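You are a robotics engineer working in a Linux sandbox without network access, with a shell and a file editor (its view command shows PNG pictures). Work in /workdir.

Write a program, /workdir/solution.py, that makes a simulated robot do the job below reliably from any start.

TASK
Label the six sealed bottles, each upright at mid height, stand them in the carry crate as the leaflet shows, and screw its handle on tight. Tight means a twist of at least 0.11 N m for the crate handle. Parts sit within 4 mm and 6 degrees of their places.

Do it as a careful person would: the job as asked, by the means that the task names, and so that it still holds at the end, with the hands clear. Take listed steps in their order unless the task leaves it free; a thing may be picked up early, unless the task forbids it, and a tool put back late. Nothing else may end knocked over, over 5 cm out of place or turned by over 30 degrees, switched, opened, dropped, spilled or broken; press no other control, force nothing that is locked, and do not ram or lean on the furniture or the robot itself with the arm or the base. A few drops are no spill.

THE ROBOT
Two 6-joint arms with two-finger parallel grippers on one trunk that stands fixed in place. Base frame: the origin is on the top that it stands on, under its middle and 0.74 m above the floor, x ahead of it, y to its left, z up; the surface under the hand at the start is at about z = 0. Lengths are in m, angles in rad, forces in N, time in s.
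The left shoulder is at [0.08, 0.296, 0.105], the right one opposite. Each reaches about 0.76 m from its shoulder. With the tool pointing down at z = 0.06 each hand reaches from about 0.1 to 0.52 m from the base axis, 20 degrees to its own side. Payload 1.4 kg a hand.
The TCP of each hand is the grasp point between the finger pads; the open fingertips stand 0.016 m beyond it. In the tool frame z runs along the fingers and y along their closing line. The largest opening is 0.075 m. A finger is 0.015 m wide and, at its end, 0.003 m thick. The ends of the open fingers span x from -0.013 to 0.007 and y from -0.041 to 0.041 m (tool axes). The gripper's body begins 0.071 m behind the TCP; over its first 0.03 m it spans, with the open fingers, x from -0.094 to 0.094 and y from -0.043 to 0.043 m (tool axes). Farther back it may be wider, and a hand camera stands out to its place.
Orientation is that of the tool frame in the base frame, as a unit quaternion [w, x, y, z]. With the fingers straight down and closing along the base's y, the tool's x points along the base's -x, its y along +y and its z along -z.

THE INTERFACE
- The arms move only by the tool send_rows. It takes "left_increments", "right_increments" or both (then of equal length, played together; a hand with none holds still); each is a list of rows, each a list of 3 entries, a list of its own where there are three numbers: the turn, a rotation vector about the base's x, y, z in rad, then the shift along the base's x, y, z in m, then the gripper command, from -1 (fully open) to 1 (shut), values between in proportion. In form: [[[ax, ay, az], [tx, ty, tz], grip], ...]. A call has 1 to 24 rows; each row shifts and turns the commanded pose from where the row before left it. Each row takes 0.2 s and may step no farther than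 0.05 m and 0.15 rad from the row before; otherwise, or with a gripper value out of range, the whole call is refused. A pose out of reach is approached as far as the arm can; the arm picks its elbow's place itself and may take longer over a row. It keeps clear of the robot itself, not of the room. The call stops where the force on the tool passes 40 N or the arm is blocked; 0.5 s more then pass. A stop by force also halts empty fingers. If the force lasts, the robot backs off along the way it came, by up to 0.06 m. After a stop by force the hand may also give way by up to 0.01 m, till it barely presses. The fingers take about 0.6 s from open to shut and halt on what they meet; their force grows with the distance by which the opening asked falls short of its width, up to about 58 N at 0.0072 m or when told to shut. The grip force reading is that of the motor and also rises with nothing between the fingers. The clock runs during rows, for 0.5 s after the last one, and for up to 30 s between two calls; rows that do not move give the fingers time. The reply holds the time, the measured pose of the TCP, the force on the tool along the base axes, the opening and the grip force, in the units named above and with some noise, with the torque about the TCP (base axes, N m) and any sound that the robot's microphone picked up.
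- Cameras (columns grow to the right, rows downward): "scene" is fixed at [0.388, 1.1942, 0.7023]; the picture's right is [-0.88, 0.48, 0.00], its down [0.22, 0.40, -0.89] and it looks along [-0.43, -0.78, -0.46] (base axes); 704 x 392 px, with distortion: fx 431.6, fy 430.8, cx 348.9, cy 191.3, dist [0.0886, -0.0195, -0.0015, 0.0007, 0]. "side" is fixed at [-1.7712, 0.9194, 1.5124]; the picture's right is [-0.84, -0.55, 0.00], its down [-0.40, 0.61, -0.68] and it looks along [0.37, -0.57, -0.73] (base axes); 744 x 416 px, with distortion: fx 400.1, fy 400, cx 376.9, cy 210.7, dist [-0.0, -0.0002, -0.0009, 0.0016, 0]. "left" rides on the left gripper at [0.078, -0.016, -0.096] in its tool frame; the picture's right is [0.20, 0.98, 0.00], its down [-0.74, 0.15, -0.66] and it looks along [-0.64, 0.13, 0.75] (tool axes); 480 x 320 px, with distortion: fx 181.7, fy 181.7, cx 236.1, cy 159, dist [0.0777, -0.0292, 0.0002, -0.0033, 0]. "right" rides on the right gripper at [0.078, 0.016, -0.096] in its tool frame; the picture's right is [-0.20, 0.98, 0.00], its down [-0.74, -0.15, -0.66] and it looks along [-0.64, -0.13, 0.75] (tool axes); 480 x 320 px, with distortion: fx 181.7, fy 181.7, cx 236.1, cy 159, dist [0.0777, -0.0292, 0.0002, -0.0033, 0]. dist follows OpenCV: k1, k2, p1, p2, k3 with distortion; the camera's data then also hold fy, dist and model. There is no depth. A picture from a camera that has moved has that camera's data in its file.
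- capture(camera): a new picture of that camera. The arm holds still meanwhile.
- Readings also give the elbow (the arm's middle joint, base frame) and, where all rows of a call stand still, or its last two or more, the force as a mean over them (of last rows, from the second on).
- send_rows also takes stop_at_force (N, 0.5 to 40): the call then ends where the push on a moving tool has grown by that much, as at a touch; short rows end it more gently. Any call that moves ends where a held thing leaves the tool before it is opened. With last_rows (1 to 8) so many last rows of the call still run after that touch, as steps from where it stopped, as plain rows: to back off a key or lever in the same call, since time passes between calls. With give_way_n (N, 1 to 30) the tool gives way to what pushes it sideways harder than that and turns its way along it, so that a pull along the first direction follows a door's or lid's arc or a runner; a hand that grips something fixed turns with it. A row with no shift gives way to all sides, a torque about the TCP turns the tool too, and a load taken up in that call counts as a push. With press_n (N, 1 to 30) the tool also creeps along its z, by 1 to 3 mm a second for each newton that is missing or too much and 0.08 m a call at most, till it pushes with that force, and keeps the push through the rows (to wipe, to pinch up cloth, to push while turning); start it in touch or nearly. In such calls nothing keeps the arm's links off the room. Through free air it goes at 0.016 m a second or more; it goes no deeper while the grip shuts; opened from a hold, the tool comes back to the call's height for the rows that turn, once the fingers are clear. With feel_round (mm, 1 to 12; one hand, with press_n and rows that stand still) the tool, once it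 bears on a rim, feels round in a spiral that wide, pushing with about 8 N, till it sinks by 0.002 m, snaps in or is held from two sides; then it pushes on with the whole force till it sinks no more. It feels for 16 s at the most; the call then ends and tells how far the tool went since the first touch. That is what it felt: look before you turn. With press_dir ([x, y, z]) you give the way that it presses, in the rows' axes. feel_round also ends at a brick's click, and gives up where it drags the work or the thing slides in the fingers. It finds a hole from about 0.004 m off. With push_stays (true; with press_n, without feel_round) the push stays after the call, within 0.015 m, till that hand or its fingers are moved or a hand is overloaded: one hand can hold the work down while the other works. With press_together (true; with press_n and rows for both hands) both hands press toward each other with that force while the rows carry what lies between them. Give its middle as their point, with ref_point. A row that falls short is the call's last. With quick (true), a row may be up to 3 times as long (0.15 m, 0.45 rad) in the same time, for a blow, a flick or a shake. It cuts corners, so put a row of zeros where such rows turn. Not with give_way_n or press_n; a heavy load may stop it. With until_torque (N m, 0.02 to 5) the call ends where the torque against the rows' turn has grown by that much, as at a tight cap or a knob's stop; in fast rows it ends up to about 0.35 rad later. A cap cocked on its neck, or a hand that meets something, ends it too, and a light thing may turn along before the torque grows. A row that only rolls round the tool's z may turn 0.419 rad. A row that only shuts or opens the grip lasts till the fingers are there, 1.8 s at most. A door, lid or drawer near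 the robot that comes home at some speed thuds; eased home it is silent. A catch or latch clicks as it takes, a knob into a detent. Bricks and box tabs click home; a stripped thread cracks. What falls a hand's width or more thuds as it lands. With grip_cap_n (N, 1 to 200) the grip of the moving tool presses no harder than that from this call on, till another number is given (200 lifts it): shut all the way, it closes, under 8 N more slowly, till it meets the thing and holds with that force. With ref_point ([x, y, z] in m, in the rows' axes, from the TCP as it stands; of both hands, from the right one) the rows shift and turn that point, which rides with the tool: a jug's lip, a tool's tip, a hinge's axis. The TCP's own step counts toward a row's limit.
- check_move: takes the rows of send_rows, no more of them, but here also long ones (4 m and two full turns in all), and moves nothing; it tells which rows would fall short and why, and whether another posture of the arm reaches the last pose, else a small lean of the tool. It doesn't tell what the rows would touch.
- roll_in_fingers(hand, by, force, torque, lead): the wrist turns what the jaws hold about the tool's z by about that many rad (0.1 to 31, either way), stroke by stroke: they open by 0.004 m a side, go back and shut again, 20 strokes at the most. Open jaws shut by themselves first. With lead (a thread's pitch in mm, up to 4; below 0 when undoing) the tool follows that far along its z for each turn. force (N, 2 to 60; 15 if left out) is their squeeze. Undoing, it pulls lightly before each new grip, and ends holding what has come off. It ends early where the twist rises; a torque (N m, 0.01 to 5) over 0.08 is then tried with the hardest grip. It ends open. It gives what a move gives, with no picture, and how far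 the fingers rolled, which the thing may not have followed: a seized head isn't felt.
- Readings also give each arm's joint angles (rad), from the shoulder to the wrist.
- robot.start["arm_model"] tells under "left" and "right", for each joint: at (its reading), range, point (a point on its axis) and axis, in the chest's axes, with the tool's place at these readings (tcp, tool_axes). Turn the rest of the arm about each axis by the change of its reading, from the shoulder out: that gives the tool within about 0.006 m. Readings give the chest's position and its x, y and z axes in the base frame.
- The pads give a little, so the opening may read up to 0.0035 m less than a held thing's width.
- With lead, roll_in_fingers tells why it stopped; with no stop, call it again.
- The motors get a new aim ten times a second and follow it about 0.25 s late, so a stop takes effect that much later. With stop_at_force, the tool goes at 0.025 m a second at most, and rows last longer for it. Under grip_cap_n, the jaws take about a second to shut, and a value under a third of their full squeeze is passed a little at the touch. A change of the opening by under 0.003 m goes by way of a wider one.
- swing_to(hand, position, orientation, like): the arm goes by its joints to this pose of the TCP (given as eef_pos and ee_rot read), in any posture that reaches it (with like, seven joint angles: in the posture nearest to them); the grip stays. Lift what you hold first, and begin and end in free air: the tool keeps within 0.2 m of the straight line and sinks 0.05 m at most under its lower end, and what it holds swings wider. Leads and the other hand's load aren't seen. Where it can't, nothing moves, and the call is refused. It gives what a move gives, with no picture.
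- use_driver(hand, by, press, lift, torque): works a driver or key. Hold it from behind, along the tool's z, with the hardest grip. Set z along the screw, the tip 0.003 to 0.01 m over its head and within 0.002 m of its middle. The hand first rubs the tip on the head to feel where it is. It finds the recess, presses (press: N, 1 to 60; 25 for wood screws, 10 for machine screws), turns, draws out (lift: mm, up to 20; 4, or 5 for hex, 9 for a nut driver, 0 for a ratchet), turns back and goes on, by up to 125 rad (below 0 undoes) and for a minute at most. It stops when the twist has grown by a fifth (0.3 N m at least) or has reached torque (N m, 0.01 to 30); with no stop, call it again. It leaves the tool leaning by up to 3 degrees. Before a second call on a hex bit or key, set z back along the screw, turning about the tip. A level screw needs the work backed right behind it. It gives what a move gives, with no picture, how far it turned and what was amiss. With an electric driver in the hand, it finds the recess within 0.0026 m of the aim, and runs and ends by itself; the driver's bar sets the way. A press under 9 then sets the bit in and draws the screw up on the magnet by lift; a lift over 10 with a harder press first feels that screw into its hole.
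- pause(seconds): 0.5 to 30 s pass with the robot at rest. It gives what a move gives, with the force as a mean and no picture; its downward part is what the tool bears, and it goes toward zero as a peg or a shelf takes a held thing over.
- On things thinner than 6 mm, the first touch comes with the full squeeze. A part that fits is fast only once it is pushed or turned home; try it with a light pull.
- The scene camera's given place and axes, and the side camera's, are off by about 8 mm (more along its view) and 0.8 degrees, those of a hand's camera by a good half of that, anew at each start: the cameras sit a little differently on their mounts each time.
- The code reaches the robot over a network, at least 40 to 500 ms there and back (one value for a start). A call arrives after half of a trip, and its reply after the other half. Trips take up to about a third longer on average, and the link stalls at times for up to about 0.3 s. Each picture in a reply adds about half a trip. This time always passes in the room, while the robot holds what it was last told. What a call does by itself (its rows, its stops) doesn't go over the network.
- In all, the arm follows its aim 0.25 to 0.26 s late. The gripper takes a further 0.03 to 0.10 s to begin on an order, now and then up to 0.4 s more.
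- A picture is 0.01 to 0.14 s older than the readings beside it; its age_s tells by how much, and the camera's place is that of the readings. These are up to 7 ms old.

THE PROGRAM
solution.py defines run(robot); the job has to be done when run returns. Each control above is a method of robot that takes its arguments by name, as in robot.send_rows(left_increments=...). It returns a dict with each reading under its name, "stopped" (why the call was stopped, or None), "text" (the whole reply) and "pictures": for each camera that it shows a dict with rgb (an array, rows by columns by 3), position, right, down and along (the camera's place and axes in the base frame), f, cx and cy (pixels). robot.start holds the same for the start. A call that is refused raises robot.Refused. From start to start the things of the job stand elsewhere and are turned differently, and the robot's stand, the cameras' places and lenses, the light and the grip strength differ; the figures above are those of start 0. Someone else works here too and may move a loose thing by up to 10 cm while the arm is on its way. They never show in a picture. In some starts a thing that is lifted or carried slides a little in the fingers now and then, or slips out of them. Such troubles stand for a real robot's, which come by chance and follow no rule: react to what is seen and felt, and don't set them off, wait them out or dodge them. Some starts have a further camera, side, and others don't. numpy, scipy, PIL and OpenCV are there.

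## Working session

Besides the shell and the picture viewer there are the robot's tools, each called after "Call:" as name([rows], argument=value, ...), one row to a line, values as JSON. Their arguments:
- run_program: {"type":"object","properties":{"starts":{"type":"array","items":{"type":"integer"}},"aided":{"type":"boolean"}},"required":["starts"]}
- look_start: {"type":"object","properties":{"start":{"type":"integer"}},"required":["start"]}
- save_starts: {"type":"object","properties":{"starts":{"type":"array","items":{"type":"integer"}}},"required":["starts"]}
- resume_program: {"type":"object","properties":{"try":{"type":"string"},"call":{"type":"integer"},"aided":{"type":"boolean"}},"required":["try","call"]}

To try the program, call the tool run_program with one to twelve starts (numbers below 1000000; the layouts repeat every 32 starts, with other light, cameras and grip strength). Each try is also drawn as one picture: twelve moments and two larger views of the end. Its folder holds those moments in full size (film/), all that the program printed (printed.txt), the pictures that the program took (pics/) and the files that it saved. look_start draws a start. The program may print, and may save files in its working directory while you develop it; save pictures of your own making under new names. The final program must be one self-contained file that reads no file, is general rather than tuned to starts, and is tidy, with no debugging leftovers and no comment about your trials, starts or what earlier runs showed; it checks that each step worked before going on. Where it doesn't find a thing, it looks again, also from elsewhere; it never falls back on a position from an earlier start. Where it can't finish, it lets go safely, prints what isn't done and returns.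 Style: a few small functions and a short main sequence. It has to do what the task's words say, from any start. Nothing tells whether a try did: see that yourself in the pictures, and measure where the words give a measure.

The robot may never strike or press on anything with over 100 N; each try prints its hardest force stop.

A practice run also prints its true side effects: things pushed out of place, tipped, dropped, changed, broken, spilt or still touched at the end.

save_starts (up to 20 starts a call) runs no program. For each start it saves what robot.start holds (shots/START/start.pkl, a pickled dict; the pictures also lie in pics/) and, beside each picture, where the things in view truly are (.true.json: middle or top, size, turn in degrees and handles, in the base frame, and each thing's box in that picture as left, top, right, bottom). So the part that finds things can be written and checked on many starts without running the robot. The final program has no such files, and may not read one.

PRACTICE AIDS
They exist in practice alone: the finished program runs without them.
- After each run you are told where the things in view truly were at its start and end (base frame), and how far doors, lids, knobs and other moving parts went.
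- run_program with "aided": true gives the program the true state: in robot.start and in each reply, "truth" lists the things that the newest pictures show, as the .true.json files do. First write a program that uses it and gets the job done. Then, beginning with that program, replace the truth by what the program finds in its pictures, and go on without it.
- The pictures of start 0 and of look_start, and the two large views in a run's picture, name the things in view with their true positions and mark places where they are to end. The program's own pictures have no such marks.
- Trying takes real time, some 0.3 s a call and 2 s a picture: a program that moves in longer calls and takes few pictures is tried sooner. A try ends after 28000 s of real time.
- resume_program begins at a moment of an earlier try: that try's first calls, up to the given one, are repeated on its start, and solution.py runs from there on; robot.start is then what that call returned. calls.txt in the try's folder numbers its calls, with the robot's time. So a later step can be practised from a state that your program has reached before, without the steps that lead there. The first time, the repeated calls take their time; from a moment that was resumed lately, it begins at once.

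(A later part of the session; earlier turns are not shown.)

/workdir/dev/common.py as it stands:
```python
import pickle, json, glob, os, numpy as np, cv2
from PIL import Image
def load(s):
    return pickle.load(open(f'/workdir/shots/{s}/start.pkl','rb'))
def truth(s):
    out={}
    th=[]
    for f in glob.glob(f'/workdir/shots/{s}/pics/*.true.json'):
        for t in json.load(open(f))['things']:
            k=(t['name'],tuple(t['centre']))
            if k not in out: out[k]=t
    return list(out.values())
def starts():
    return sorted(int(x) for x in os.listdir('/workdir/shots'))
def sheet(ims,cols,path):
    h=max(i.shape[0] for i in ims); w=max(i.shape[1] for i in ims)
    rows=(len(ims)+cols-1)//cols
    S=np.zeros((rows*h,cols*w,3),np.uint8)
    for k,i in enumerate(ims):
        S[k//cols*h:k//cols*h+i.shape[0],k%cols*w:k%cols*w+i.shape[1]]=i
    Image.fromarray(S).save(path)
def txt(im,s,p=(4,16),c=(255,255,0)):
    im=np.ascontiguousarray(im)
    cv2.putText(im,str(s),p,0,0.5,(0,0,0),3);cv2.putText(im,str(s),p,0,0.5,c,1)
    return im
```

```bash
cd /workdir; cat src/i_crate.py src/j_handle.py src/k_main.py; cat dev/harness.py dev/rs.sh dev/build.py dev/ed.py
```

```text
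# ------------------------------------------------------------------- crate

CRATE_PITCH = 15


def row_of(table, colour):
    """The numbers of the cells for a colour. Amber takes the row toward the robot, unless a row is begun."""
    begun = [(table.cell_of(b) < 3) == (b.colour == "amber") for b in table.bottles if table.cell_of(b) is not None]
    amber_first = begun[0] if begun else table.crate.pose[0, 1] < 0
    return range(3) if amber_first == (colour == "amber") else range(3, 6)


def grip_yaw(table, bottle):
    """From where to grip a standing bottle so that its label looks outward when the hand faces the crate."""
    cell = table.crate.pose @ CELLS[row_of(table, bottle.colour)[1]]
    return bearing(cell[:3, 3]) + heading(bottle.pose[:3, 0]) - heading(cell[:3, 0])


def way_in(arm, cell, load):
    """Poses from just over a cell down to its floor. Far out, the bottle has to start leaning."""
    path = []
    for height, most in ((0.054, 14), (0.036, 12), (0.024, 8), (0.012, 6), (0, 4)):
        upright = cell @ shift(z=height) @ inv(load.pose)
        path.append(arm.eased(upright, apply(cell, [0, 0, (height + RIM) / 2]), most * DEG))
    return path


def crate_plan(arm, table, bottle, number, aside, pitch, side):
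    """From the bottle's place to a cell, coming in from the given side."""
    cell = table.crate.pose @ CELLS[number]
    yaw = bearing(cell[:3, 3]) + aside + heading(bottle.pose[:3, 0]) - heading(cell[:3, 0])
    pick = pick_plan(arm, bottle, tool_pose(bottle.point(z=CAP_HEIGHT), yaw, pitch * DEG))
    path = way_in(arm, cell, pick.load)
    away = shift(0.06 * np.cos(side), 0.06 * np.sin(side), 0.07) @ cell
    look, clear = arm.eased(away @ inv(pick.load.pose), away[:3, 3]), arm.eased(path[-1] @ shift(z=-0.045))
    slide = straight(look, path[0])
    return Plan(pick=pick, number=number, look=look, clear=clear, yaw=yaw,
                legs=pick.legs + [([look] + slide[:len(slide) // 3], CAP_GAP, pick.load), (slide + path, CAP_GAP, None),
                                  ([path[-1], clear], 0.042, None)])


def crate_plans(arm, table, bottles, number):
    cell = table.crate.pose @ CELLS[number]
    inward, outward = bearing(cell[:3, 3]) + np.pi, heading(cell[:3, 0])
    sides = sorted(outward + np.arange(4) * np.pi / 2, key=lambda side: abs(wrap(side - inward)))
    for pitch, aside, bottle in product((CRATE_PITCH, 19, 24), ASIDE[:7] * 0.75, bottles):
        plans = (crate_plan(arm, table, bottle, number, aside, pitch, side) for side in sides[:3])
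        for plan in plans:
            if room_for(arm, plan.legs, []) > 0:
                yield plan
            elif not arm.reaches(plan.pick.grip):
                break


def lower_in(arm, path):
    """Go down a way in with a light shiver. Tells whether the end was reached."""
    poses = [T for A, B in zip(path, path[1:]) for T in straight(A, B, 0.003)]
    for part in (poses[:8], poses[8:]):
        arm.play([arm.joints(T) + 0.3 * SHIVER * (-1) ** k for k, T in enumerate(part)] + [arm.joints(part[-1])])
        if arm.pose[2, 3] - part[-1][2, 3] > 0.007:
            return False
    return True


def put_in_crate(arm, table, plan):
    bottle = plan.pick.bottle
    others, cell = table.things(bottle, table.crate), table.crate.pose @ CELLS[plan.number]
    view = go_to(arm, table, plan.look, None, bottle)
    check_load(arm, view)
    cell = locate(arm, view, table.crate, others) @ cell
    for x, y in MM * np.array([[0, 0], [3, 0], [-3, 0], [0, 3], [0, -3], [4, 4], [-4, -4], [4, -4], [-4, 4]]):
        path = way_in(arm, shift(x, y) @ cell, arm.load)
        arm.glide(path[0], step=0.008)
        arm.settle(path[0], 0.001)
        if lower_in(arm, path):
            break
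    else:
        arm.glide(path[0], plan.look, step=0.008)
        raise Setback("the bottle does not go into its cell")
    arm.glide(shift(z=-0.003) @ path[-1], step=0.004)
    bottle.pose = table.crate.pose @ CELLS[plan.number]
    arm.open(0.042)
    arm.glide(arm.eased(path[-1] @ shift(z=-0.045)), step=0.01)


def crating_step(arm, table):
    """Do the next piece of filling the crate, far cells first. Tells whether there was one."""
    taken = [table.cell_of(b) for b in table.bottles]
    empty = [n for n in range(6) if n not in taken]
    if not empty:
        return False
    number = max(empty, key=lambda n: reach((table.crate.pose @ CELLS[n])[:3, 3]))
    bottles = [b for b in table.loose() if number in row_of(table, b.colour)]
    bottles.sort(key=lambda b: np.linalg.norm(b.middle - table.crate.place))
    plans = [p for b in bottles if b.upright and b.spin_known for p in crate_plans(arm, table, [b], number)]
    for bottle in bottles:
        plan = choose(arm, (p for p in plans if p.pick.bottle is bottle), table.things(bottle, table.crate), 0.006)
        if plan:
            pick_up(arm, table, plan.pick)
            put_in_crate(arm, table, plan)
            return True
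    plan = plans and choose(arm, plans, table.things(table.crate, *table.loose()), 0.0)
    in_way = [b for b in table.loose() if b is not plan.pick.bottle and room_for(arm, plan.legs, [b]) < AMPLE] if plan else []
    if not move_bottle(arm, table, in_way + bottles, plan.legs if plan else ()):
        raise Setback("no bottle can be got at")
    return True
# ------------------------------------------------------------------ handle

BAR, ENGAGED = 0.147, 0.052
FORK, STROKE, THREAD = 0.028, 100 * DEG, 6 * np.pi
TWIST = 0.17
PECKS = sorted((np.array([3.2 * i + 1.6 * j, 2.8 * j]) * MM for i in range(-4, 5) for j in range(-3, 4)),
               key=lambda offset: np.hypot(offset[0], 1.3 * offset[1]))[:31]


def filled(table):
    """The parts of the full crate, for fitting."""
    return [(CRATE, np.eye(4))] + [(BOTTLE, cell) for cell in CELLS]


def over_stud(arm, crate, load, yaw, height):
    """The tool's pose with the held handle's foot over the stud; high up the handle may lean."""
    foot = crate.point(z=height)
    return arm.eased(shift(*foot) @ turn(2, yaw) @ inv(load.pose), foot, max(0.0, 4 * (height - 0.08)))


def mount_plan(arm, table, quarter, slack, pitch, aside, side):
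    """Grip the bar across or by its ends, draw the handle from its stand and lower it between the rows."""
    handle, crate = table.handle, table.crate
    bar, gap = handle.point(z=BAR), (0.045, OPEN)[quarter % 2]
    turned = about(bar, turn(2, slack)) @ handle.pose
    grip = tool_pose(bar, heading(turned[:3, 0]) + quarter * np.pi / 2, pitch)
    load, width = as_load(handle, grip, turned), (0.015, 0.058)[quarter % 2]
    ready, drawn = arm.eased(shift(z=0.03) @ grip @ shift(z=-0.02)), shift(z=0.034) @ grip
    lifted = arm.eased(shift(z=0.02) @ drawn)
    yaw = bearing(crate.place) + aside - quarter * np.pi / 2
    path = [over_stud(arm, crate, load, yaw, height) for height in (0.18, 0.155, 0.13, 0.11, 0.09, 0.07)]
    back = bearing(crate.place) + aside + side
    look = arm.eased(shift(-0.135 * np.cos(back), -0.135 * np.sin(back), 0.01) @ path[-1])
    return Plan(ready=ready, grip=grip, drawn=drawn, lifted=lifted, look=look, path=path, load=load, gap=gap, width=width,
                legs=[([ready, grip], gap, None), ([drawn], width, None), ([lifted, look, path[0]], width, load),
                      (path, width, None)])


def mount_plans(arm, table):
    handle = table.handle
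    quarters = sorted(range(4), key=lambda q: abs(wrap(heading(handle.pose[:3, 0]) + q * np.pi / 2 - bearing(handle.place))))
    for slack, pitch, quarter, side in product((0, 15, -15), (24, 30, 37, 44, 52), quarters[:2], (0, 25, -25)):
        yield mount_plan(arm, table, quarter, slack * DEG, pitch * DEG, 0.0, side * DEG)


def take_handle(arm, table, plan):
    handle = table.handle
    view = go_to(arm, table, plan.ready, plan.gap)
    move = locate(arm, view, handle, table.things(handle))
    arm.settle(move @ plan.grip)
    arm.take(plan.load, plan.width, 40)
    arm.glide(move @ plan.drawn, arm.eased(move @ plan.lifted), step=0.004)


def sink(arm, hover, depth):
    """Lower the tool gently from a pose. Tells how far it really got."""
    arm.play([arm.joints(shift(z=-t * depth) @ hover) + 0.15 * SHIVER * (-1) ** k
              for k, t in enumerate(np.minimum(np.arange(1, 11) / 7, 1))] + [arm.joints(shift(z=-depth) @ hover)])
    return hover[2, 3] - arm.pose[2, 3]


def mount_handle(arm, table, plan):
    """Feel for the stud with the handle's foot: over it, the foot sinks less far than on the bridge beside it."""
    handle, crate = table.handle, table.crate
    view = go_to(arm, table, plan.look, None, handle)
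    check_load(arm, view)
    move = locate(arm, view, crate, table.things(handle, crate, *table.bottles), filled(table))
    for bottle in table.bottles:
        bottle.pose = level_part(move, crate.middle) @ bottle.pose
    path = [arm.eased(move @ T @ plan.load.planned @ inv(arm.load.pose)) for T in plan.path]
    along = crate.pose[:3, 0] * np.sign(crate.pose[:3, 0] @ path[-1][:3, 2])
    beside = [arm.eased(shift(*-0.028 * along) @ T) for T in path]
    arm.travel(beside[0], table.things(handle))
    arm.glide(*beside[1:], step=0.008)
    arm.settle(beside[-1], 0.002)
    bridge = sink(arm, beside[-1], 0.033)
    arm.glide(beside[-1], step=0.008)
    for offset in PECKS:
        hover = shift(*apply(turn(2, facing(path[-1])), [*offset, 0]) + [0, 0, 0.027 - bridge]) @ path[-1]
        arm.settle(hover, 0.001, 2)
        depth = sink(arm, hover, 0.021)
        if depth > 0.0145:
            depth = sink(arm, shift(z=-0.021) @ hover, 0.011) + 0.021
        print(offset, bridge, depth)
        if 0.0145 < depth < 0.0235:
            handle.pose, table.screwed = crate.pose @ shift(z=ENGAGED) @ turn(2, heading(
                (inv(crate.pose) @ arm.pose @ arm.load.pose)[:3, 0])), 0.0
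            arm.glide(shift(z=-depth) @ hover, step=0.004)
            arm.open(plan.gap)
            arm.glide(arm.eased(shift(z=0.045 - depth) @ hover), step=0.008)
            return
        arm.glide(hover, step=0.008)
    arm.glide(*path[::-1], step=0.008)
    raise Setback("the handle does not go onto its stud")


def stroke_plan(arm, handle, pitch):
    """The half-open fingers straddle the bar and turn it clockwise, like a fork."""
    bar = handle.point(z=BAR + 0.001)
    across = wrap(2 * (bearing(bar) - heading(handle.pose[:3, 0]) + 12 * DEG)) / 2 - 12 * DEG
    first = np.arctan2(np.sin(across) * np.cos(pitch), np.cos(across))
    poses = [tool_pose(bar, bearing(bar), pitch, roll) for roll in np.linspace(first, STROKE, 5)]
    over = [arm.eased(shift(z=0.045) @ T) for T in (poses[0], poses[-1])]
    return Plan(poses=poses, over=over, legs=[(poses + over, 0.045, None)])


def turn_bar(arm, table, plan):
    """One stroke, slow near the thread's end. Tells whether the twist rose."""
    handle = table.handle
    arm.settle(plan.poses[0], 0.002)
    arm.open(FORK)
    start, end = arm.aim, arm.joints(plan.poses[-1])
    ahead = THREAD - table.screwed - 40 * DEG
    turns, whole = [0.0], abs(end - start)[5]
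    while turns[-1] < whole:
        turns.append(min(whole, turns[-1] + (0.09 if turns[-1] < ahead else 0.012)))
    stopped = arm.play([arm.joints(plan.poses[0] @ turn(2, angle)) for angle in turns[1:]], until_torque=TWIST)
    arm.open(0.045)
    arm.glide(arm.eased(shift(z=0.045) @ arm.target), step=0.015)
    return bool(stopped)


def tighten(arm, table):
    handle = table.handle
    before = heading(handle.pose[:3, 0])
    plan = choose(arm, (stroke_plan(arm, handle, pitch * DEG) for pitch in (18, 22, 27, 32, 38)), table.things(handle), -0.004)
    if plan is None:
        raise Setback("the handle is out of reach")
    arm.jaws = 1 - 2 * 0.045 / OPEN
    arm.follow([arm.joints(plan.over[0])])
    move = locate(arm, arm.look(), handle, [])
    table.screwed += wrap(before - heading(handle.pose[:3, 0]))
    plan = stroke_plan(arm, Thing(HANDLE, move @ plan.handle), plan.pitch)
    table.tight = turn_bar(arm, table, plan)


def handle_step(arm, table):
    """Do the next piece of screwing on the handle. Tells whether there was one."""
    if table.tight:
        return False
    if table.screwed is None:
        plan = choose(arm, mount_plans(arm, table), table.things(table.handle), 0.001)
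        if plan is None:
            raise Setback("the handle cannot be got at")
        take_handle(arm, table, plan)
        mount_handle(arm, table, plan)
    else:
        tighten(arm, table)
    return True
# -------------------------------------------------------------------- main

def run(robot):
    park_right_arm(robot)
    arm, table = Arm(robot, "left"), Table()
    arm.rise(0.24)
    survey(arm, table, 0)
    while labelling_step(arm, table) or crating_step(arm, table) or handle_step(arm, table):
        pass
"""dev harness: logs skills against the truth, saves the state before each skill for resume_program"""
import sys,io,os,pickle,traceback,time,functools
import build,rec
M=build.load()
from main import *
np.set_printoptions(precision=1,suppress=True,linewidth=170)
SH=dict(BOTTLE=BOTTLE,LABEL=LABEL,RACK=RACK,CRADLE=CRADLE,CRATE=CRATE,HANDLE=HANDLE,STAND=STAND,**{f'S{k}':s for k,s in enumerate(SLOTS)})
NAME={BOTTLE:'sealed bottle',CRADLE:'bottle cradle',CRATE:'carry crate',HANDLE:'crate handle',RACK:'sticky label',LABEL:'sticky label',STAND:'handle stand'}
class P(pickle.Pickler):
    def persistent_id(s,o):
        if isinstance(o,rec.Rec): return 'robot'
        return next((k for k,v in SH.items() if v is o),None)
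def dumps(o): f=io.BytesIO();P(f).dump(o);return f.getvalue()
def loads(b,robot=None):
    u=pickle.Unpickler(io.BytesIO(b));u.persistent_load=lambda k:robot if k=='robot' else SH[k];return u.load()
G=Plan(robot=None,base=0,states={},f=None,notes=[])
def n(): return G.base+len(G.robot.log)-1
def log(*a): print(*a,file=G.f,flush=True)
def nearest(name,p):
    T=[t for t in G.robot.truth or [] if t['name']==name]
    return min(T,key=lambda t:np.linalg.norm(t['centre']-p)) if T else None
def err(thing):
    p=thing.middle
    t=nearest(NAME[thing.shape],p)
    if t is None or thing.shape is RACK: return ''
    return 'err %s z %.1f tilt %s yaw %.1f/%s'%(1000*(p-t['centre'])[:2],1000*t['centre'][2],t.get('tilt'),heading(thing.pose[:3,0])/DEG,t['yaw'])
def hook(name,after=None,before=None,obj=M):
    f=getattr(obj,name)
    @functools.wraps(f)
    def g(*a,**k):
        if G.robot is None: return f(*a,**k)
        if before: before(*a,**k)
        r=f(*a,**k)
        if after: after(r,*a,**k)
        return r
    setattr(obj,name,g)
def mark(name):
    def b(arm,table,*a,**k):
        G.arm,G.table=arm,table
        if name.endswith('_step'): G.states[n()]=dumps((arm,table))
        else: log(f'[{n()} t{G.robot.last["clock"]:.0f}] {name}',*(['r %.2f az %.0f'%(reach(x.middle),bearing(x.middle)/DEG) for x in a if isinstance(x,Thing)]))
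    hook(name,before=b)
for nm in 'survey labelling_step crating_step handle_step pick_up raise_up carry_to_cradle stand_down lay_in_cradle take_label stick_label put_in_crate take_handle mount_handle tighten let_go'.split():
    if hasattr(M,nm): mark(nm)
def a_fit(r,views,thing,others,parts=None,*a,**k):
    move,hits=r[:2]
    moved=Thing(thing.shape,move@thing.pose)
    log(f'   {n()} fit {NAME[thing.shape].split()[-1]} views {len(views)} move',1000*(moved.middle-thing.middle),'rot',step_between(np.eye(4),move)[1]/DEG,'hits %.2f'%hits,err(moved))
    G.notes.append((n(),'fit',dumps((thing.shape,thing.pose,move,parts,[(o.shape,o.pose) for o in others],views[0].tool,views[0].pose))))
hook('fit_thing',a_fit)
hook('share',lambda r,views,hue,*a,**k: log('      tint',hue,'%.2f'%r) if sys._getframe(2).f_code.co_name=='locate' else None)
def a_label(r,views,bottle,*a,**k):
    t=nearest('sticky label',bottle.point(.025,0,.075));b=nearest('sealed bottle',bottle.middle)
    s=''
    if t and b:
        d=np.array(t['centre'])-b['centre'];s='true height %.1f spin err %.1f'%(78.5+1000*d@bottle.pose[:3,2],np.arctan2(d@bottle.pose[:3,1],d@bottle.pose[:3,0])/DEG)+' radial %.1f'%(1000*np.hypot(d@bottle.pose[:3,1],d@bottle.pose[:3,0]))
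    log(f'   {n()} label',r and round(1000*r,1),s)
hook('find_label',a_label)
hook('take',lambda r,arm,*a,**k:log(f'   {n()} gap %.1f'%(1000*arm.gap)),obj=Arm)
hook('settle',lambda r,arm,T,*a,**k:log(f'   {n()} settle',1000*step_between(T,arm.pose)[0],step_between(T,arm.pose)[1]/DEG,'pitch %.0f'%(np.arccos(-T[2,2])/DEG)),obj=Arm)
hook('play',lambda r,arm,*a,**k:r and log(f'   {n()} STOP',r,G.robot.last['text'][:200]),obj=Arm)
def b_load(arm,*a,**k): G.l0=arm.load.pose
hook('check_load',lambda r,arm,*a,**k:log(f'   {n()} load',1000*step_between(G.l0,arm.load.pose)[0],step_between(G.l0,arm.load.pose)[1]/DEG,err(Thing(arm.load.shape,arm.pose@arm.load.pose))),b_load)
hook('calibrate',lambda r,*a:log('   offsets',r[0]/DEG,'mount',1000*(r[1]-MOUNT)[:3,3]))
def main(robot,body=None,resume=None):
    G.robot=robot=rec.Rec(robot);G.f=open('log.txt','w')
    M.print=lambda *a:(log(f'   {n()} PRINT',*a))
    try:
        if resume:
            import glob
            d=glob.glob(f'/workdir/runs/{resume[0]}*')[0];G.base=resume[1]
            G.arm,G.table=loads(pickle.load(open(d+'/states.pkl','rb'))[0][resume[1]],robot)
            body(robot,G.arm,G.table)
        else: (body or M.run)(robot)
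        print('ran to the end at call',n(),'t',robot.last['clock'])
    except Exception as e:
        tb=traceback.extract_tb(e.__traceback__);print(repr(e),'call',n(),'>'.join(f'{f.name}:{f.lineno}' for f in tb[1:] if f.name!='g'))
        try: robot.capture(camera='left');robot.capture(camera='scene')
        except Exception: pass
    finally:
        robot.save();pickle.dump((G.states,G.notes,G.base),open('states.pkl','wb'));G.f.close()
def steps(robot,arm,table):
    while M.labelling_step(arm,table) or M.crating_step(arm,table) or M.handle_step(arm,table): pass
#!/bin/bash
# rs.sh [try call [body]]
if [ -z "$1" ]; then A=""; else A=",harness.${3:-steps},('$1',$2)"; fi
printf "import sys; sys.path.insert(0,'/workdir/dev')\nimport harness\ndef run(robot): harness.main(robot$A)\n" > /workdir/solution.py
cd /workdir/dev; python -c "import harness"
import glob,sys
def source(): return '\n\n'.join(open(f).read().rstrip('\n')+'\n' for f in sorted(glob.glob('/workdir/src/[a-z]_*.py')))
def load():
    import types
    s=source();
    if __import__('os').getcwd().endswith('dev'): open('/workdir/tmp/main.py','w').write(s)
    m=types.ModuleType('main');exec(compile(s,'/workdir/tmp/main.py','exec'),m.__dict__);sys.modules['main']=m;return m
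import glob
def path(k): return glob.glob(f'/workdir/src/{k}_*.py')[0]
def sub(k,a,b):
    p=path(k);s=open(p).read();assert s.count(a)==1,(p,a,s.count(a));open(p,'w').write(s.replace(a,b))
def cut(k,a,b,new):
    p=path(k);s=open(p).read();i=s.index(a);j=s.index(b,i+1) if b else len(s);open(p,'w').write(s[:i]+new+s[j:])
```

```bash
cd /workdir; cat dev/dry.py dev/rec.py dev/show.py dev/rd.py; ls runs | tail -30; cat runs/033*/log.txt | head -120
```

```text
from par import *
from dv import *
import sys,traceback
LAY=pickle.load(open('../tmp/layouts.pkl','rb'))
def mktable(k):
    s,T=LAY[k];t=Table();t.crate=Thing(CRATE,tpose(named(T,'carry crate')[0]))
    c=named(T,'bottle cradle');t.cradle=Thing(CRADLE,tpose(c[0]))
    lb=named(T,'sticky label');t.rack=Thing(RACK,tpose(dict(centre=np.mean([l['centre'] for l in lb],0),yaw=lb[0]['yaw'])))
    t.handle=Thing(HANDLE,tpose(named(T,'crate handle')[0])@shift(z=.01));t.stand=Thing(STAND,on_table(*t.handle.place[:2]))
    rng=np.random.default_rng(k);cols=list(rng.permutation(['amber']*3+['green']*3))
    for b,c in zip(named(T,'sealed bottle'),cols):
        if b['centre'][2]>.05: P=on_table(*b['centre'][:2])
        else: P=shift(*b['centre'])@turn(2,(b['yaw']+CAPDIR.get((k,round(b['centre'][0],2)),90))*DEG)@turn(1,np.pi/2)@shift(z=-.0785)
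        t.bottles.append(Thing(BOTTLE,P,c))
    lf=[t.crate.place[0]+.21,t.crate.place[1]];ymax=max(b.middle[1] for b in t.bottles)+.04
    X,Y=GRID[...,0],GRID[...,1];bare=(X>-.04)&(X<.56)&(Y<max(ymax,.45))&(Y>t.rack.place[1]-.06)&~((X>lf[0]-.097)&(abs(Y-lf[1])<.21))
    t.bare=cv2.distanceTransform(bare.astype(np.uint8),cv2.DIST_L2,5)*CELL
    return t
CAPDIR={(31,.23):-90,(19,.25):-90}
class Fake(Arm):
    def __init__(s,table):
        s.side=1;s.offsets=np.zeros(6);s.mount=MOUNT;s.load=None;s.q=s.aim=ik(tool_pose(polar(0,.28,.34),0,42*DEG));s.gap=.075;s.jaws=-1;s.rows=0;s.table=table;s.looks=0
    def play(s,postures,**o):
        P=np.array(postures)
        if joint_room(P).min()<.005: raise Setback('out of reach %s'%np.round(P[joint_room(P).argmin()],2))
        T=fk(np.vstack([s.aim,P]))
        for m,w in map(step_between,T,T[1:]): assert np.linalg.norm(m)<.05 and np.linalg.norm(w)<.15,'row too long'
        s.q=s.aim=P[-1];s.rows+=len(P)
        if s.jaws<1: s.gap=(1-s.jaws)*OPEN/2
    def take(s,load,width,force): s.jaws=1.;s.gap=width;s.load=load
    def look(s): s.looks+=1
M.locate=lambda *a,**k:np.eye(4)
M.check_load=lambda *a:None
def fl(views,bottle,others,move=None):
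    if not bottle.upright: bottle.pose=bottle.pose@turn(2,np.arctan2(bottle.pose[2,1],bottle.pose[2,0]))
    bottle.spin_known=True;return .075
M.find_label=fl
M.print=lambda *a:None
def one(k):
    t0=time.time();log=[]
    try:
        t=mktable(k);arm=Fake(t)
        for nm,c in(('pick_up','p'),('raise_up','r'),('lay_in_cradle','L'),('stick_label','S'),('stand_down','d'),('put_in_crate','C'),('carry_to_cradle','K')):
            f=ORIG.setdefault(nm,getattr(M,nm))
            setattr(M,nm,(lambda f,c:lambda *a,**kw:(log.append(c),f(*a,**kw))[1])(f,c))
        n=0
        if OFF: arm.offsets=np.random.default_rng(k+100*OFF).uniform(-1,1,6)*[2,2,3,4,4,5]*DEG
        while M.labelling_step(arm,t) or (not os.environ.get('P1') and (M.crating_step(arm,t) or hasattr(M,'handle_step') and M.handle_step(arm,t))):
            n+=1
            if n>40: raise Setback('loop')
        r='ok'
    except Exception as e:
        tb=traceback.extract_tb(e.__traceback__);r=repr(e)+' @'+'>'.join(f.name for f in tb[1:] if f.name!='<lambda>')
        if not isinstance(e,Setback): r+=':%d'%tb[-1].lineno
    return '%2d %s %s %.0fs'%(k,''.join(log).replace('pLSrd','*').replace('pC','C').replace('pd'*5,'#'),r,time.time()-t0)
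ORIG={};OFF=int(os.environ.get('OFF',0))
if __name__=='__main__':
    for l in pmap(one,[int(a) for a in sys.argv[1:]] or sorted(LAY)): print(l,flush=True)
"""dev wrapper: records every call so that a run can be replayed offline"""
import pickle,time
class Rec:
    def __init__(s,robot): s.robot=robot;s.start=robot.start;s.Refused=robot.Refused;s.log=[('start',{},dict(robot.start))];s.truth=robot.start.get('truth');s.last=robot.start
    def __getattr__(s,name):
        def call(**kw):
            r=getattr(s.robot,name)(**kw);s.log.append((name,kw,r))
            if r.get('truth') is not None and name=='capture': s.truth=r['truth']
            if name!='capture': s.last=r
            return r
        return call
    def save(s): pickle.dump(s.log,open('rec.pkl','wb'))
"""show.py run start call... : overlay of fitted edges (magenta=prior, green=fit)"""
import harness,sys,build
build.load=lambda:harness.M
from dv import *
def fits(run,s=None):
    d=rundir(run,s);L=pickle.load(open(d+'/rec.pkl','rb'));st,notes,base=pickle.load(open(d+'/states.pkl','rb'))
    C={c['k']+base:c for c in captures(L)}
    return C,[(n,harness.loads(b)) for n,k,b in notes if k=='fit'],st
def mkview(c,tool,pose):
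    v=View(c['pic'],c['gap']);v.place(ik(tool)-v.q,inv(tool)@pose);return v
if __name__=='__main__':
    run=int(sys.argv[1]);C,F,st=fits(run,None if sys.argv[2]=='-' else sys.argv[2]);ims=[]
    sc=float(os.environ.get('SC',1.6))
    for call in map(int,sys.argv[3:]):
        f=[x for n,x in F if n==call]
        if f:
            shape,pose,move,parts,others,tool,cam=f[0];v=mkview(C[call],tool,cam);O=[harness.Thing(s,p) for s,p in others];parts=parts or [(shape,np.eye(4))]
            im=overlay(v,[carried(P,model_edges(v,parts,P,O)) for P in (pose,move@pose)][0 if os.environ.get('PR') else 1:],sc,cols=((255,0,255),(0,255,0))[0 if os.environ.get('PR') else 1:])
        else:
            im=C[call]['pic']['rgb'];im=cv2.resize(im,(int(480*sc),int(320*sc)))[::-1,::-1]
        ims.append(txt(im,call))
    sheet(ims,2 if len(ims)>1 else 1,'/workdir/tmp/a.png')
from dv import *
import sys
d=rundir(int(sys.argv[1]),None if sys.argv[2]=='-' else sys.argv[2]);L=pickle.load(open(d+'/rec.pkl','rb'));base=pickle.load(open(d+'/states.pkl','rb'))[2]
for k in range(int(sys.argv[3]),int(sys.argv[4])+1):
    n,kw,r=L[k-base]
    if n=='capture': print(k,n);continue
    print(k,n[:4],len(kw.get('left_increments',[])),{a:b for a,b in kw.items() if 'incre' not in a},'t%.1f'%r['clock'],np.round(1000*np.array(r['left_eef_pos']),1),'F',r['left_ft_force'],'M',r['left_moment'],'gap %.1f'%(1000*r['left_finger_gap']),r['left_gripper_force'],r['stopped'] or '',[l for l in r['text'].split('\n') if 'sound' in l or 'hear' in l])
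029_start53
029_start54
029_start55
030_start56
030_start57
030_start58
030_start59
030_start60
030_start61
030_start62
030_start63
030_start70
030_start72
030_start76
031_start0
031_start34
031_start36
031_start37
031_start40
031_start42
031_start46
031_start51
031_start55
031_start62
031_start63
031_start72
032_start34
033_start34
034_start34
035_start34
[42 t41] pick_up
   44 fit bottle views 1 move [ 0.9  5.4 -1.2] rot [0.1 0.2 0. ] hits 0.48 err [4.3 5.3] z 79.0 tilt 0 yaw 0.0/116.0
      tint dark 0.77
   46 settle [0.4 0.5 0.6] [-0.1  0.1 -0. ] pitch 30
   48 gap 31.2
[49 t59] lay_in_cradle r 0.32 az 46
   52 fit cradle views 1 move [-1.6  0.4  0.3] rot [-0.   0.   0.1] hits 0.54 err [-0.5  2.7] z 18.0 tilt 0 yaw -90.1/-90.0
      tint wood 0.45
   54 settle [-0.2  0.4 -0.6] [-0.  -0.   0.3] pitch 7
[59 t82] take_label
   61 fit label views 1 move [-0.7 -1.1 -0.5] rot [-0.   0.2 -0.3] hits 0.67 
      tint white 0.77
   63 settle [ 0.2 -0.4 -0.2] [ 0.1 -0.1 -0. ] pitch 5
   66 gap 36.4
[67 t99] stick_label r 0.21 az 22
   69 fit bottle views 1 move [ 2.1  9.3 -1.1] rot [ 0.  -0.  -0.7] hits 0.57 err [0.6 0.5] z 43.0 tilt 90 yaw 89.2/0.0
      tint dark 0.72
   71 settle [0.3 0.1 0.3] [-0.1 -0.1  0. ] pitch 5
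   76 settle [ 0.3  0.1 -0.5] [ 0.2 -0.  -0.2] pitch 5
   80 fit bottle views 1 move [-1.8 -0.9 -2.1] rot [ 0.1 -0.   1.5] hits 0.49 err [-1.3 -0.4] z 43.0 tilt 90 yaw 90.7/0.0
      tint dark 0.53
   80 label 75.1 true height 74.5 spin err 0.6 radial 21.0
   80 PRINT label stuck 75 mm above the bottom
[80 t122] raise_up
   82 fit bottle views 1 move [ 1.1 -1.  -1.7] rot [ 0.   0.  -0.1] hits 0.57 err [-0.2 -1.5] z 43.0 tilt 90 yaw 0.5/0.0
      tint dark 0.59
   84 settle [0.8 0.7 0.1] [-0.1 -0.2  0.1] pitch 10
   86 gap 32.3
[88 t142] stand_down r 0.21 az 24
   92 settle [-1.  -0.5  0.3] [-0.   0.1  0.1] pitch 16
   96 fit bottle views 1 move [-1.5 -3.1 -1.7] rot [0.2 0.3 0. ] hits 0.57 err [0.6 2.6] z 79.0 tilt 0 yaw -117.7/147.0
      tint dark 0.76
   96 label 71.1 true height 73.5 spin err -2.8 radial 21.9
[96 t159] pick_up
   98 fit bottle views 1 move [-3.5 -3.1  0.6] rot [ 0.1  0.2 -0. ] hits 0.49 err [1.3 5. ] z 79.0 tilt 0 yaw -0.0/-73.0
      tint dark 0.76
   100 settle [ 0.5  0.5 -0. ] [-0.1  0.2 -0.2] pitch 30
   102 gap 31.8
[103 t176] lay_in_cradle r 0.40 az 64
   106 fit cradle views 1 move [1.6 2.3 0.1] rot [-0.   0.   0.7] hits 0.52 err [0.1 3. ] z 18.0 tilt 0 yaw -89.4/-89.0
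      tint wood 0.40
   108 settle [-0.2 -0.8 -0. ] [-0.1  0.2 -0.1] pitch 7
[113 t200] take_label
   116 fit label views 1 move [-0.1 -0.1 -0.1] rot [-0.   0.3  0. ] hits 0.73 
      tint white 0.77
   118 settle [ 0.4 -0.4 -0.3] [ 0.1 -0.1  0.3] pitch 5
   121 gap 36.7
[122 t221] stick_label r 0.21 az 22
   124 fit bottle views 1 move [ 0.6  5.7 -0.6] rot [-0.  -0.  -0.3] hits 0.46 err [-0.1  0.2] z 43.0 tilt 90 yaw -89.5/-179.0
      tint dark 0.67
   125 settle [ 0.4  0.5 -0.3] [-0.4  0.1 -0.2] pitch 5
   130 settle [ 0.6 -0.1  0.3] [0.2 0.  0. ] pitch 5
   134 fit bottle views 1 move [-1.3 -0.5 -2. ] rot [0.1 0.  0.7] hits 0.55 err [-1.4 -0.3] z 43.0 tilt 90 yaw 91.0/-179.0
      tint dark 0.55
   134 label 73.8 true height 73.5 spin err 0.8 radial 21.0
   134 PRINT label stuck 74 mm above the bottom
[134 t246] raise_up
   136 fit bottle views 1 move [ 0.5  0.3 -1.4] rot [0. 0. 0.] hits 0.49 err [-0.9 -0. ] z 43.0 tilt 90 yaw 1.0/-179.0
      tint dark 0.62
   137 settle [-0.3 -0.5  0.8] [-0.1 -0.1 -0.1] pitch 10
   139 gap 32.2
[141 t264] stand_down r 0.21 az 24
   145 settle [-0.6  0.4 -1.2] [-0.   0.   0.2] pitch 16
   149 fit bottle views 1 move [ 1.3 -7.9 -0.9] rot [ 0.1  0.3 -0. ] hits 0.64 err [-1.  3.] z 79.0 tilt 0 yaw -91.9/-43.0
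      tint dark 0.77
   149 label 70.6 true height 72.5 spin err -2.2 radial 21.0
[149 t281] pick_up
   151 fit bottle views 1 move [ 5.   3.3 -1. ] rot [ 0.1  0.  -0. ] hits 0.60 err [4.1 4.3] z 79.0 tilt 0 yaw 0.0/113.0
      tint dark 0.77
   154 settle [ 0.7 -0.3 -0.2] [-0.2  0.1 -0.1] pitch 30
   156 gap 31.3
[157 t301] lay_in_cradle r 0.44 az 42
   160 fit cradle views 1 move [0.2 0.8 0.3] rot [-0.  -0.   0.2] hits 0.61 err [-0.8  2.7] z 18.0 tilt 0 yaw -89.2/-89.0
      tint wood 0.42
   162 settle [-0.5  0.6  0.3] [0.1 0.  0.2] pitch 7
[167 t324] take_label
   170 fit label views 1 move [-0.1  0.2 -0.3] rot [-0.   0.4 -0.2] hits 0.64 
      tint white 0.77
   172 settle [-0.1 -0.2 -0.4] [-0.   0.1 -0.4] pitch 5
   175 gap 36.5
[176 t345] stick_label r 0.21 az 23
   178 fit bottle views 1 move [ 1.5  6.6 -1. ] rot [ 0.   0.  -0.7] hits 0.52 err [-0.   0.9] z 43.0 tilt 90 yaw 90.0/1.0
      tint dark 0.73
   179 settle [ 0.2  0.6 -0.1] [-0.1 -0.1  0.1] pitch 5
   184 settle [ 0.4 -0.2 -0.2] [ 0.   0.2 -0.1] pitch 5
   188 fit bottle views 1 move [-1.  -0.4 -2.1] rot [0.  0.  0.8] hits 0.44 err [-1.   0.5] z 43.0 tilt 90 yaw 90.9/1.0
      tint dark 0.52
   188 label 73.8 true height 71.5 spin err 2.3 radial 21.0
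   188 PRINT label stuck 74 mm above the bottom
[188 t366] raise_up
   190 fit bottle views 1 move [ 0.1 -0.5 -1.7] rot [0.  0.  0.7] hits 0.52 err [-1.  -0.1] z 43.0 tilt 90 yaw 1.4/1.0
      tint dark 0.60
   191 settle [-0.1 -0.5 -0.2] [-0.1  0.   0.4] pitch 10
   193 gap 32.1
[195 t383] stand_down r 0.21 az 24
   199 settle [ 1.1 -0.6  0.7] [-0.1  0.1  0.1] pitch 16
   203 fit bottle views 1 move [ 0.4  1.7 -0.2] rot [-0.1  0.3  0. ] hits 0.65 err [ 1.1 -2.1] z 79.0 tilt 0 yaw 101.8/-6.0
      tint dark 0.47
   203 label 70.2 true height 71.5 spin err -0.7 radial 21.6
[203 t401] pick_up
   206 fit bottle views 1 move [-6.5  0.5  1.6] rot [ 0.1  0.3 -0. ] hits 0.61 err [-0.9  7.9] z 79.0 tilt 0 yaw -0.0/-69.0
      tint dark 0.77
   209 settle [ 0.2 -0.2  1.3] [-0.  -0.  -0.2] pitch 30
   211 gap 31.4
[212 t423] lay_in_cradle r 0.47 az 71
   215 fit cradle views 1 move [0.7 0.8 0.3] rot [-0.  -0.   0.7] hits 0.55 err [-1.1  3.6] z 18.0 tilt 0 yaw -88.4/-89.0
      tint wood 0.40
   217 settle [-0.4  0.  -0.1] [0.1 0.  0.3] pitch 7
[222 t447] take_label
   225 fit label views 1 move [ 0.3 -0.3  0. ] rot [-0.1  0.3  0.2] hits 0.72 
      tint white 0.77
   227 settle [-0.   0.2  0.2] [-0.1 -0.   0.1] pitch 5
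   230 gap 36.2
[231 t468] stick_label r 0.21 az 23
   234 fit bottle views 1 move [-0.1  7.6 -1.4] rot [-0.  -0.   0.7] hits 0.58 err [-1.7  0.7] z 43.0 tilt 90 yaw -87.7/-178.0
      tint dark 0.68
   236 settle [-0.3  0.  -0.1] [ 0.1  0.  -0. ] pitch 5
   241 settle [-1.  -0.2 -1. ] [-0.3  0.1  0.3] pitch 5
   245 fit bottle views 1 move [ 0.2 -0.2 -1.8] rot [ 0.   0.  -0.5] hits 0.47 err [-1.5 -0.5] z 43.0 tilt 90 yaw 91.7/-178.0
      tint dark 0.50
```

```bash
cd /workdir; ls -ld --time-style=full-iso runs/031*/ ; ls -l --time-style=full-iso runs/031_start34 runs/031_start72 | head -30; cat solution.py; cat dev/par.py dev/dv.py | head -80
```

```text
drwxr-xr-x 4 agent agent 4096 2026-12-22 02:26:50.098683491 +0000 runs/031_start0/
drwxr-xr-x 4 agent agent 4096 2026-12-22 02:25:59.914681761 +0000 runs/031_start34/
drwxr-xr-x 4 agent agent 4096 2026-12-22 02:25:59.918681761 +0000 runs/031_start36/
drwxr-xr-x 4 agent agent 4096 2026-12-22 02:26:21.806682516 +0000 runs/031_start37/
drwxr-xr-x 4 agent agent 4096 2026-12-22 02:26:50.514683505 +0000 runs/031_start40/
drwxr-xr-x 4 agent agent 4096 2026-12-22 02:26:21.343072953 +0000 runs/031_start42/
drwxr-xr-x 4 agent agent 4096 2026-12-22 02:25:55.366681605 +0000 runs/031_start46/
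drwxr-xr-x 4 agent agent 4096 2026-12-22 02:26:32.714682892 +0000 runs/031_start51/
drwxr-xr-x 4 agent agent 4096 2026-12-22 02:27:00.466683848 +0000 runs/031_start55/
drwxr-xr-x 4 agent agent 4096 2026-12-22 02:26:30.950682831 +0000 runs/031_start62/
drwxr-xr-x 4 agent agent 4096 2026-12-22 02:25:59.722681755 +0000 runs/031_start63/
drwxr-xr-x 4 agent agent 4096 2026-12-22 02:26:56.286683704 +0000 runs/031_start72/
runs/031_start34:
total 11132
-rw-r--r-- 1 agent agent      675 1970-01-01 00:00:00.000000000 +0000 calls.txt
drwxr-xr-x 2 agent agent     4096 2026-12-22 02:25:59.894681761 +0000 film
-rw-r--r-- 1 agent agent  1183242 1970-01-01 00:00:00.000000000 +0000 film.png
drwxr-xr-x 2 agent agent     4096 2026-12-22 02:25:49.656489413 +0000 pics
-rw-r--r-- 1 agent agent        0 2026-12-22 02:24:38.905388987 +0000 printed.txt
-rw-r--r-- 1 agent agent 10198829 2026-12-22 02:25:49.698681409 +0000 rec.pkl
-rw-r--r-- 1 agent agent      253 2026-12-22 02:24:37.548782211 +0000 solution.py

runs/031_start72:
total 11124
-rw-r--r-- 1 agent agent      675 1970-01-01 00:00:00.000000000 +0000 calls.txt
drwxr-xr-x 2 agent agent     4096 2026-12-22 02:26:56.262683703 +0000 film
-rw-r--r-- 1 agent agent  1171971 1970-01-01 00:00:00.000000000 +0000 film.png
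drwxr-xr-x 2 agent agent     4096 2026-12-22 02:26:46.991312761 +0000 pics
-rw-r--r-- 1 agent agent        0 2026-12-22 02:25:44.748515045 +0000 printed.txt
-rw-r--r-- 1 agent agent 10198792 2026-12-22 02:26:47.038683385 +0000 rec.pkl
-rw-r--r-- 1 agent agent      253 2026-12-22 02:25:43.449511926 +0000 solution.py
def run(robot):
    print(robot.start['text'][:400])
    r=robot.capture(camera='left');r=robot.capture(camera='scene')
    print([(t['centre'],t['yaw'],t['tilt']) for t in r['truth'] if t['name'] in('sealed bottle','bottle cradle') and t['centre'][2]<.07])
import os
os.environ['OMP_NUM_THREADS']=os.environ['OPENBLAS_NUM_THREADS']='1'
from multiprocessing import Pool
def pmap(f,xs):
    import cv2;cv2.setNumThreads(1)
    with Pool(2) as p:
        for r in p.imap(f,xs): yield r
import build;M=build.load()
from main import *
import pickle,glob,os,time
from common import sheet,txt
np.set_printoptions(precision=2,suppress=True,linewidth=170)
def rundir(run,s=None): return sorted(glob.glob(f'/workdir/runs/{run:03d}_start{"*" if s is None else s}'))[0]
def rlog(run,s=None): return pickle.load(open(rundir(run,s)+'/rec.pkl','rb'))
def captures(L):
    out=[];last=L[0][2]
    for k,(n,kw,r) in enumerate(L):
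        if n=='capture': out.append(dict(k=k,pic=r['pictures'][kw['camera']],gap=last['left_finger_gap'],truth=r.get('truth') or [],r=last))
        else: last=r
    return out
def alltruth(C): return list({(t['name'],tuple(np.round(t['centre'],2))):t for c in C for t in c['truth']}.values())
SV={int(d.split('start')[1]):d for d in sorted(glob.glob('/workdir/runs/031_*'))}
def sviews(s,fresh=False):
    C=captures(pickle.load(open(SV[s]+'/rec.pkl','rb')))[:len(OUTLOOKS)];V=[View(c['pic'],c['gap']) for c in C];f=f'/workdir/tmp/cal2_{s}.pkl'
    if fresh or not os.path.exists(f):
        off,mount=calibrate(V);pickle.dump((off,mount,[ik(v.tool)-v.q for v in V]),open(f,'wb'))
    off,mount,own=pickle.load(open(f,'rb'))
    for v,o in zip(V,own): v.place(o,mount)
    return V,alltruth(C),off,mount
def tpose(t,dy=0): return on_table(*t['centre'][:2],(t['yaw']+dy)*DEG)
def named(T,n): return [t for t in T if t['name']==n]
def overlay(v,pts=(),sc=2,crop=None,mask=False,cols=((255,0,255),(0,255,0),(255,255,0),(0,255,255))):
    im=v.rgb.copy()
    if mask: im[v.clear<.5]//=2
    im=cv2.resize(im,None,fx=sc,fy=sc,interpolation=cv2.INTER_CUBIC)
    for k,P in enumerate(pts):
        if len(P)==0: continue
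        for u in (v.project(P[:,:3]) if P.shape[1]>2 else P): cv2.circle(im,tuple((((u+.5)*sc-.5)*8).round().astype(int).tolist()),7,cols[k%len(cols)],-1,16,3)
    im=im[::-1,::-1]
    if crop: im=im[int(crop[1]*sc):int(crop[3]*sc),int(crop[0]*sc):int(crop[2]*sc)]
    return np.ascontiguousarray(im)
def vis_edges(v,shape,T,others=()):
    E=carried(T,shape.edges(apply(inv(T),v.eye)));return E[v.shows(E[:,:3],others)]
```

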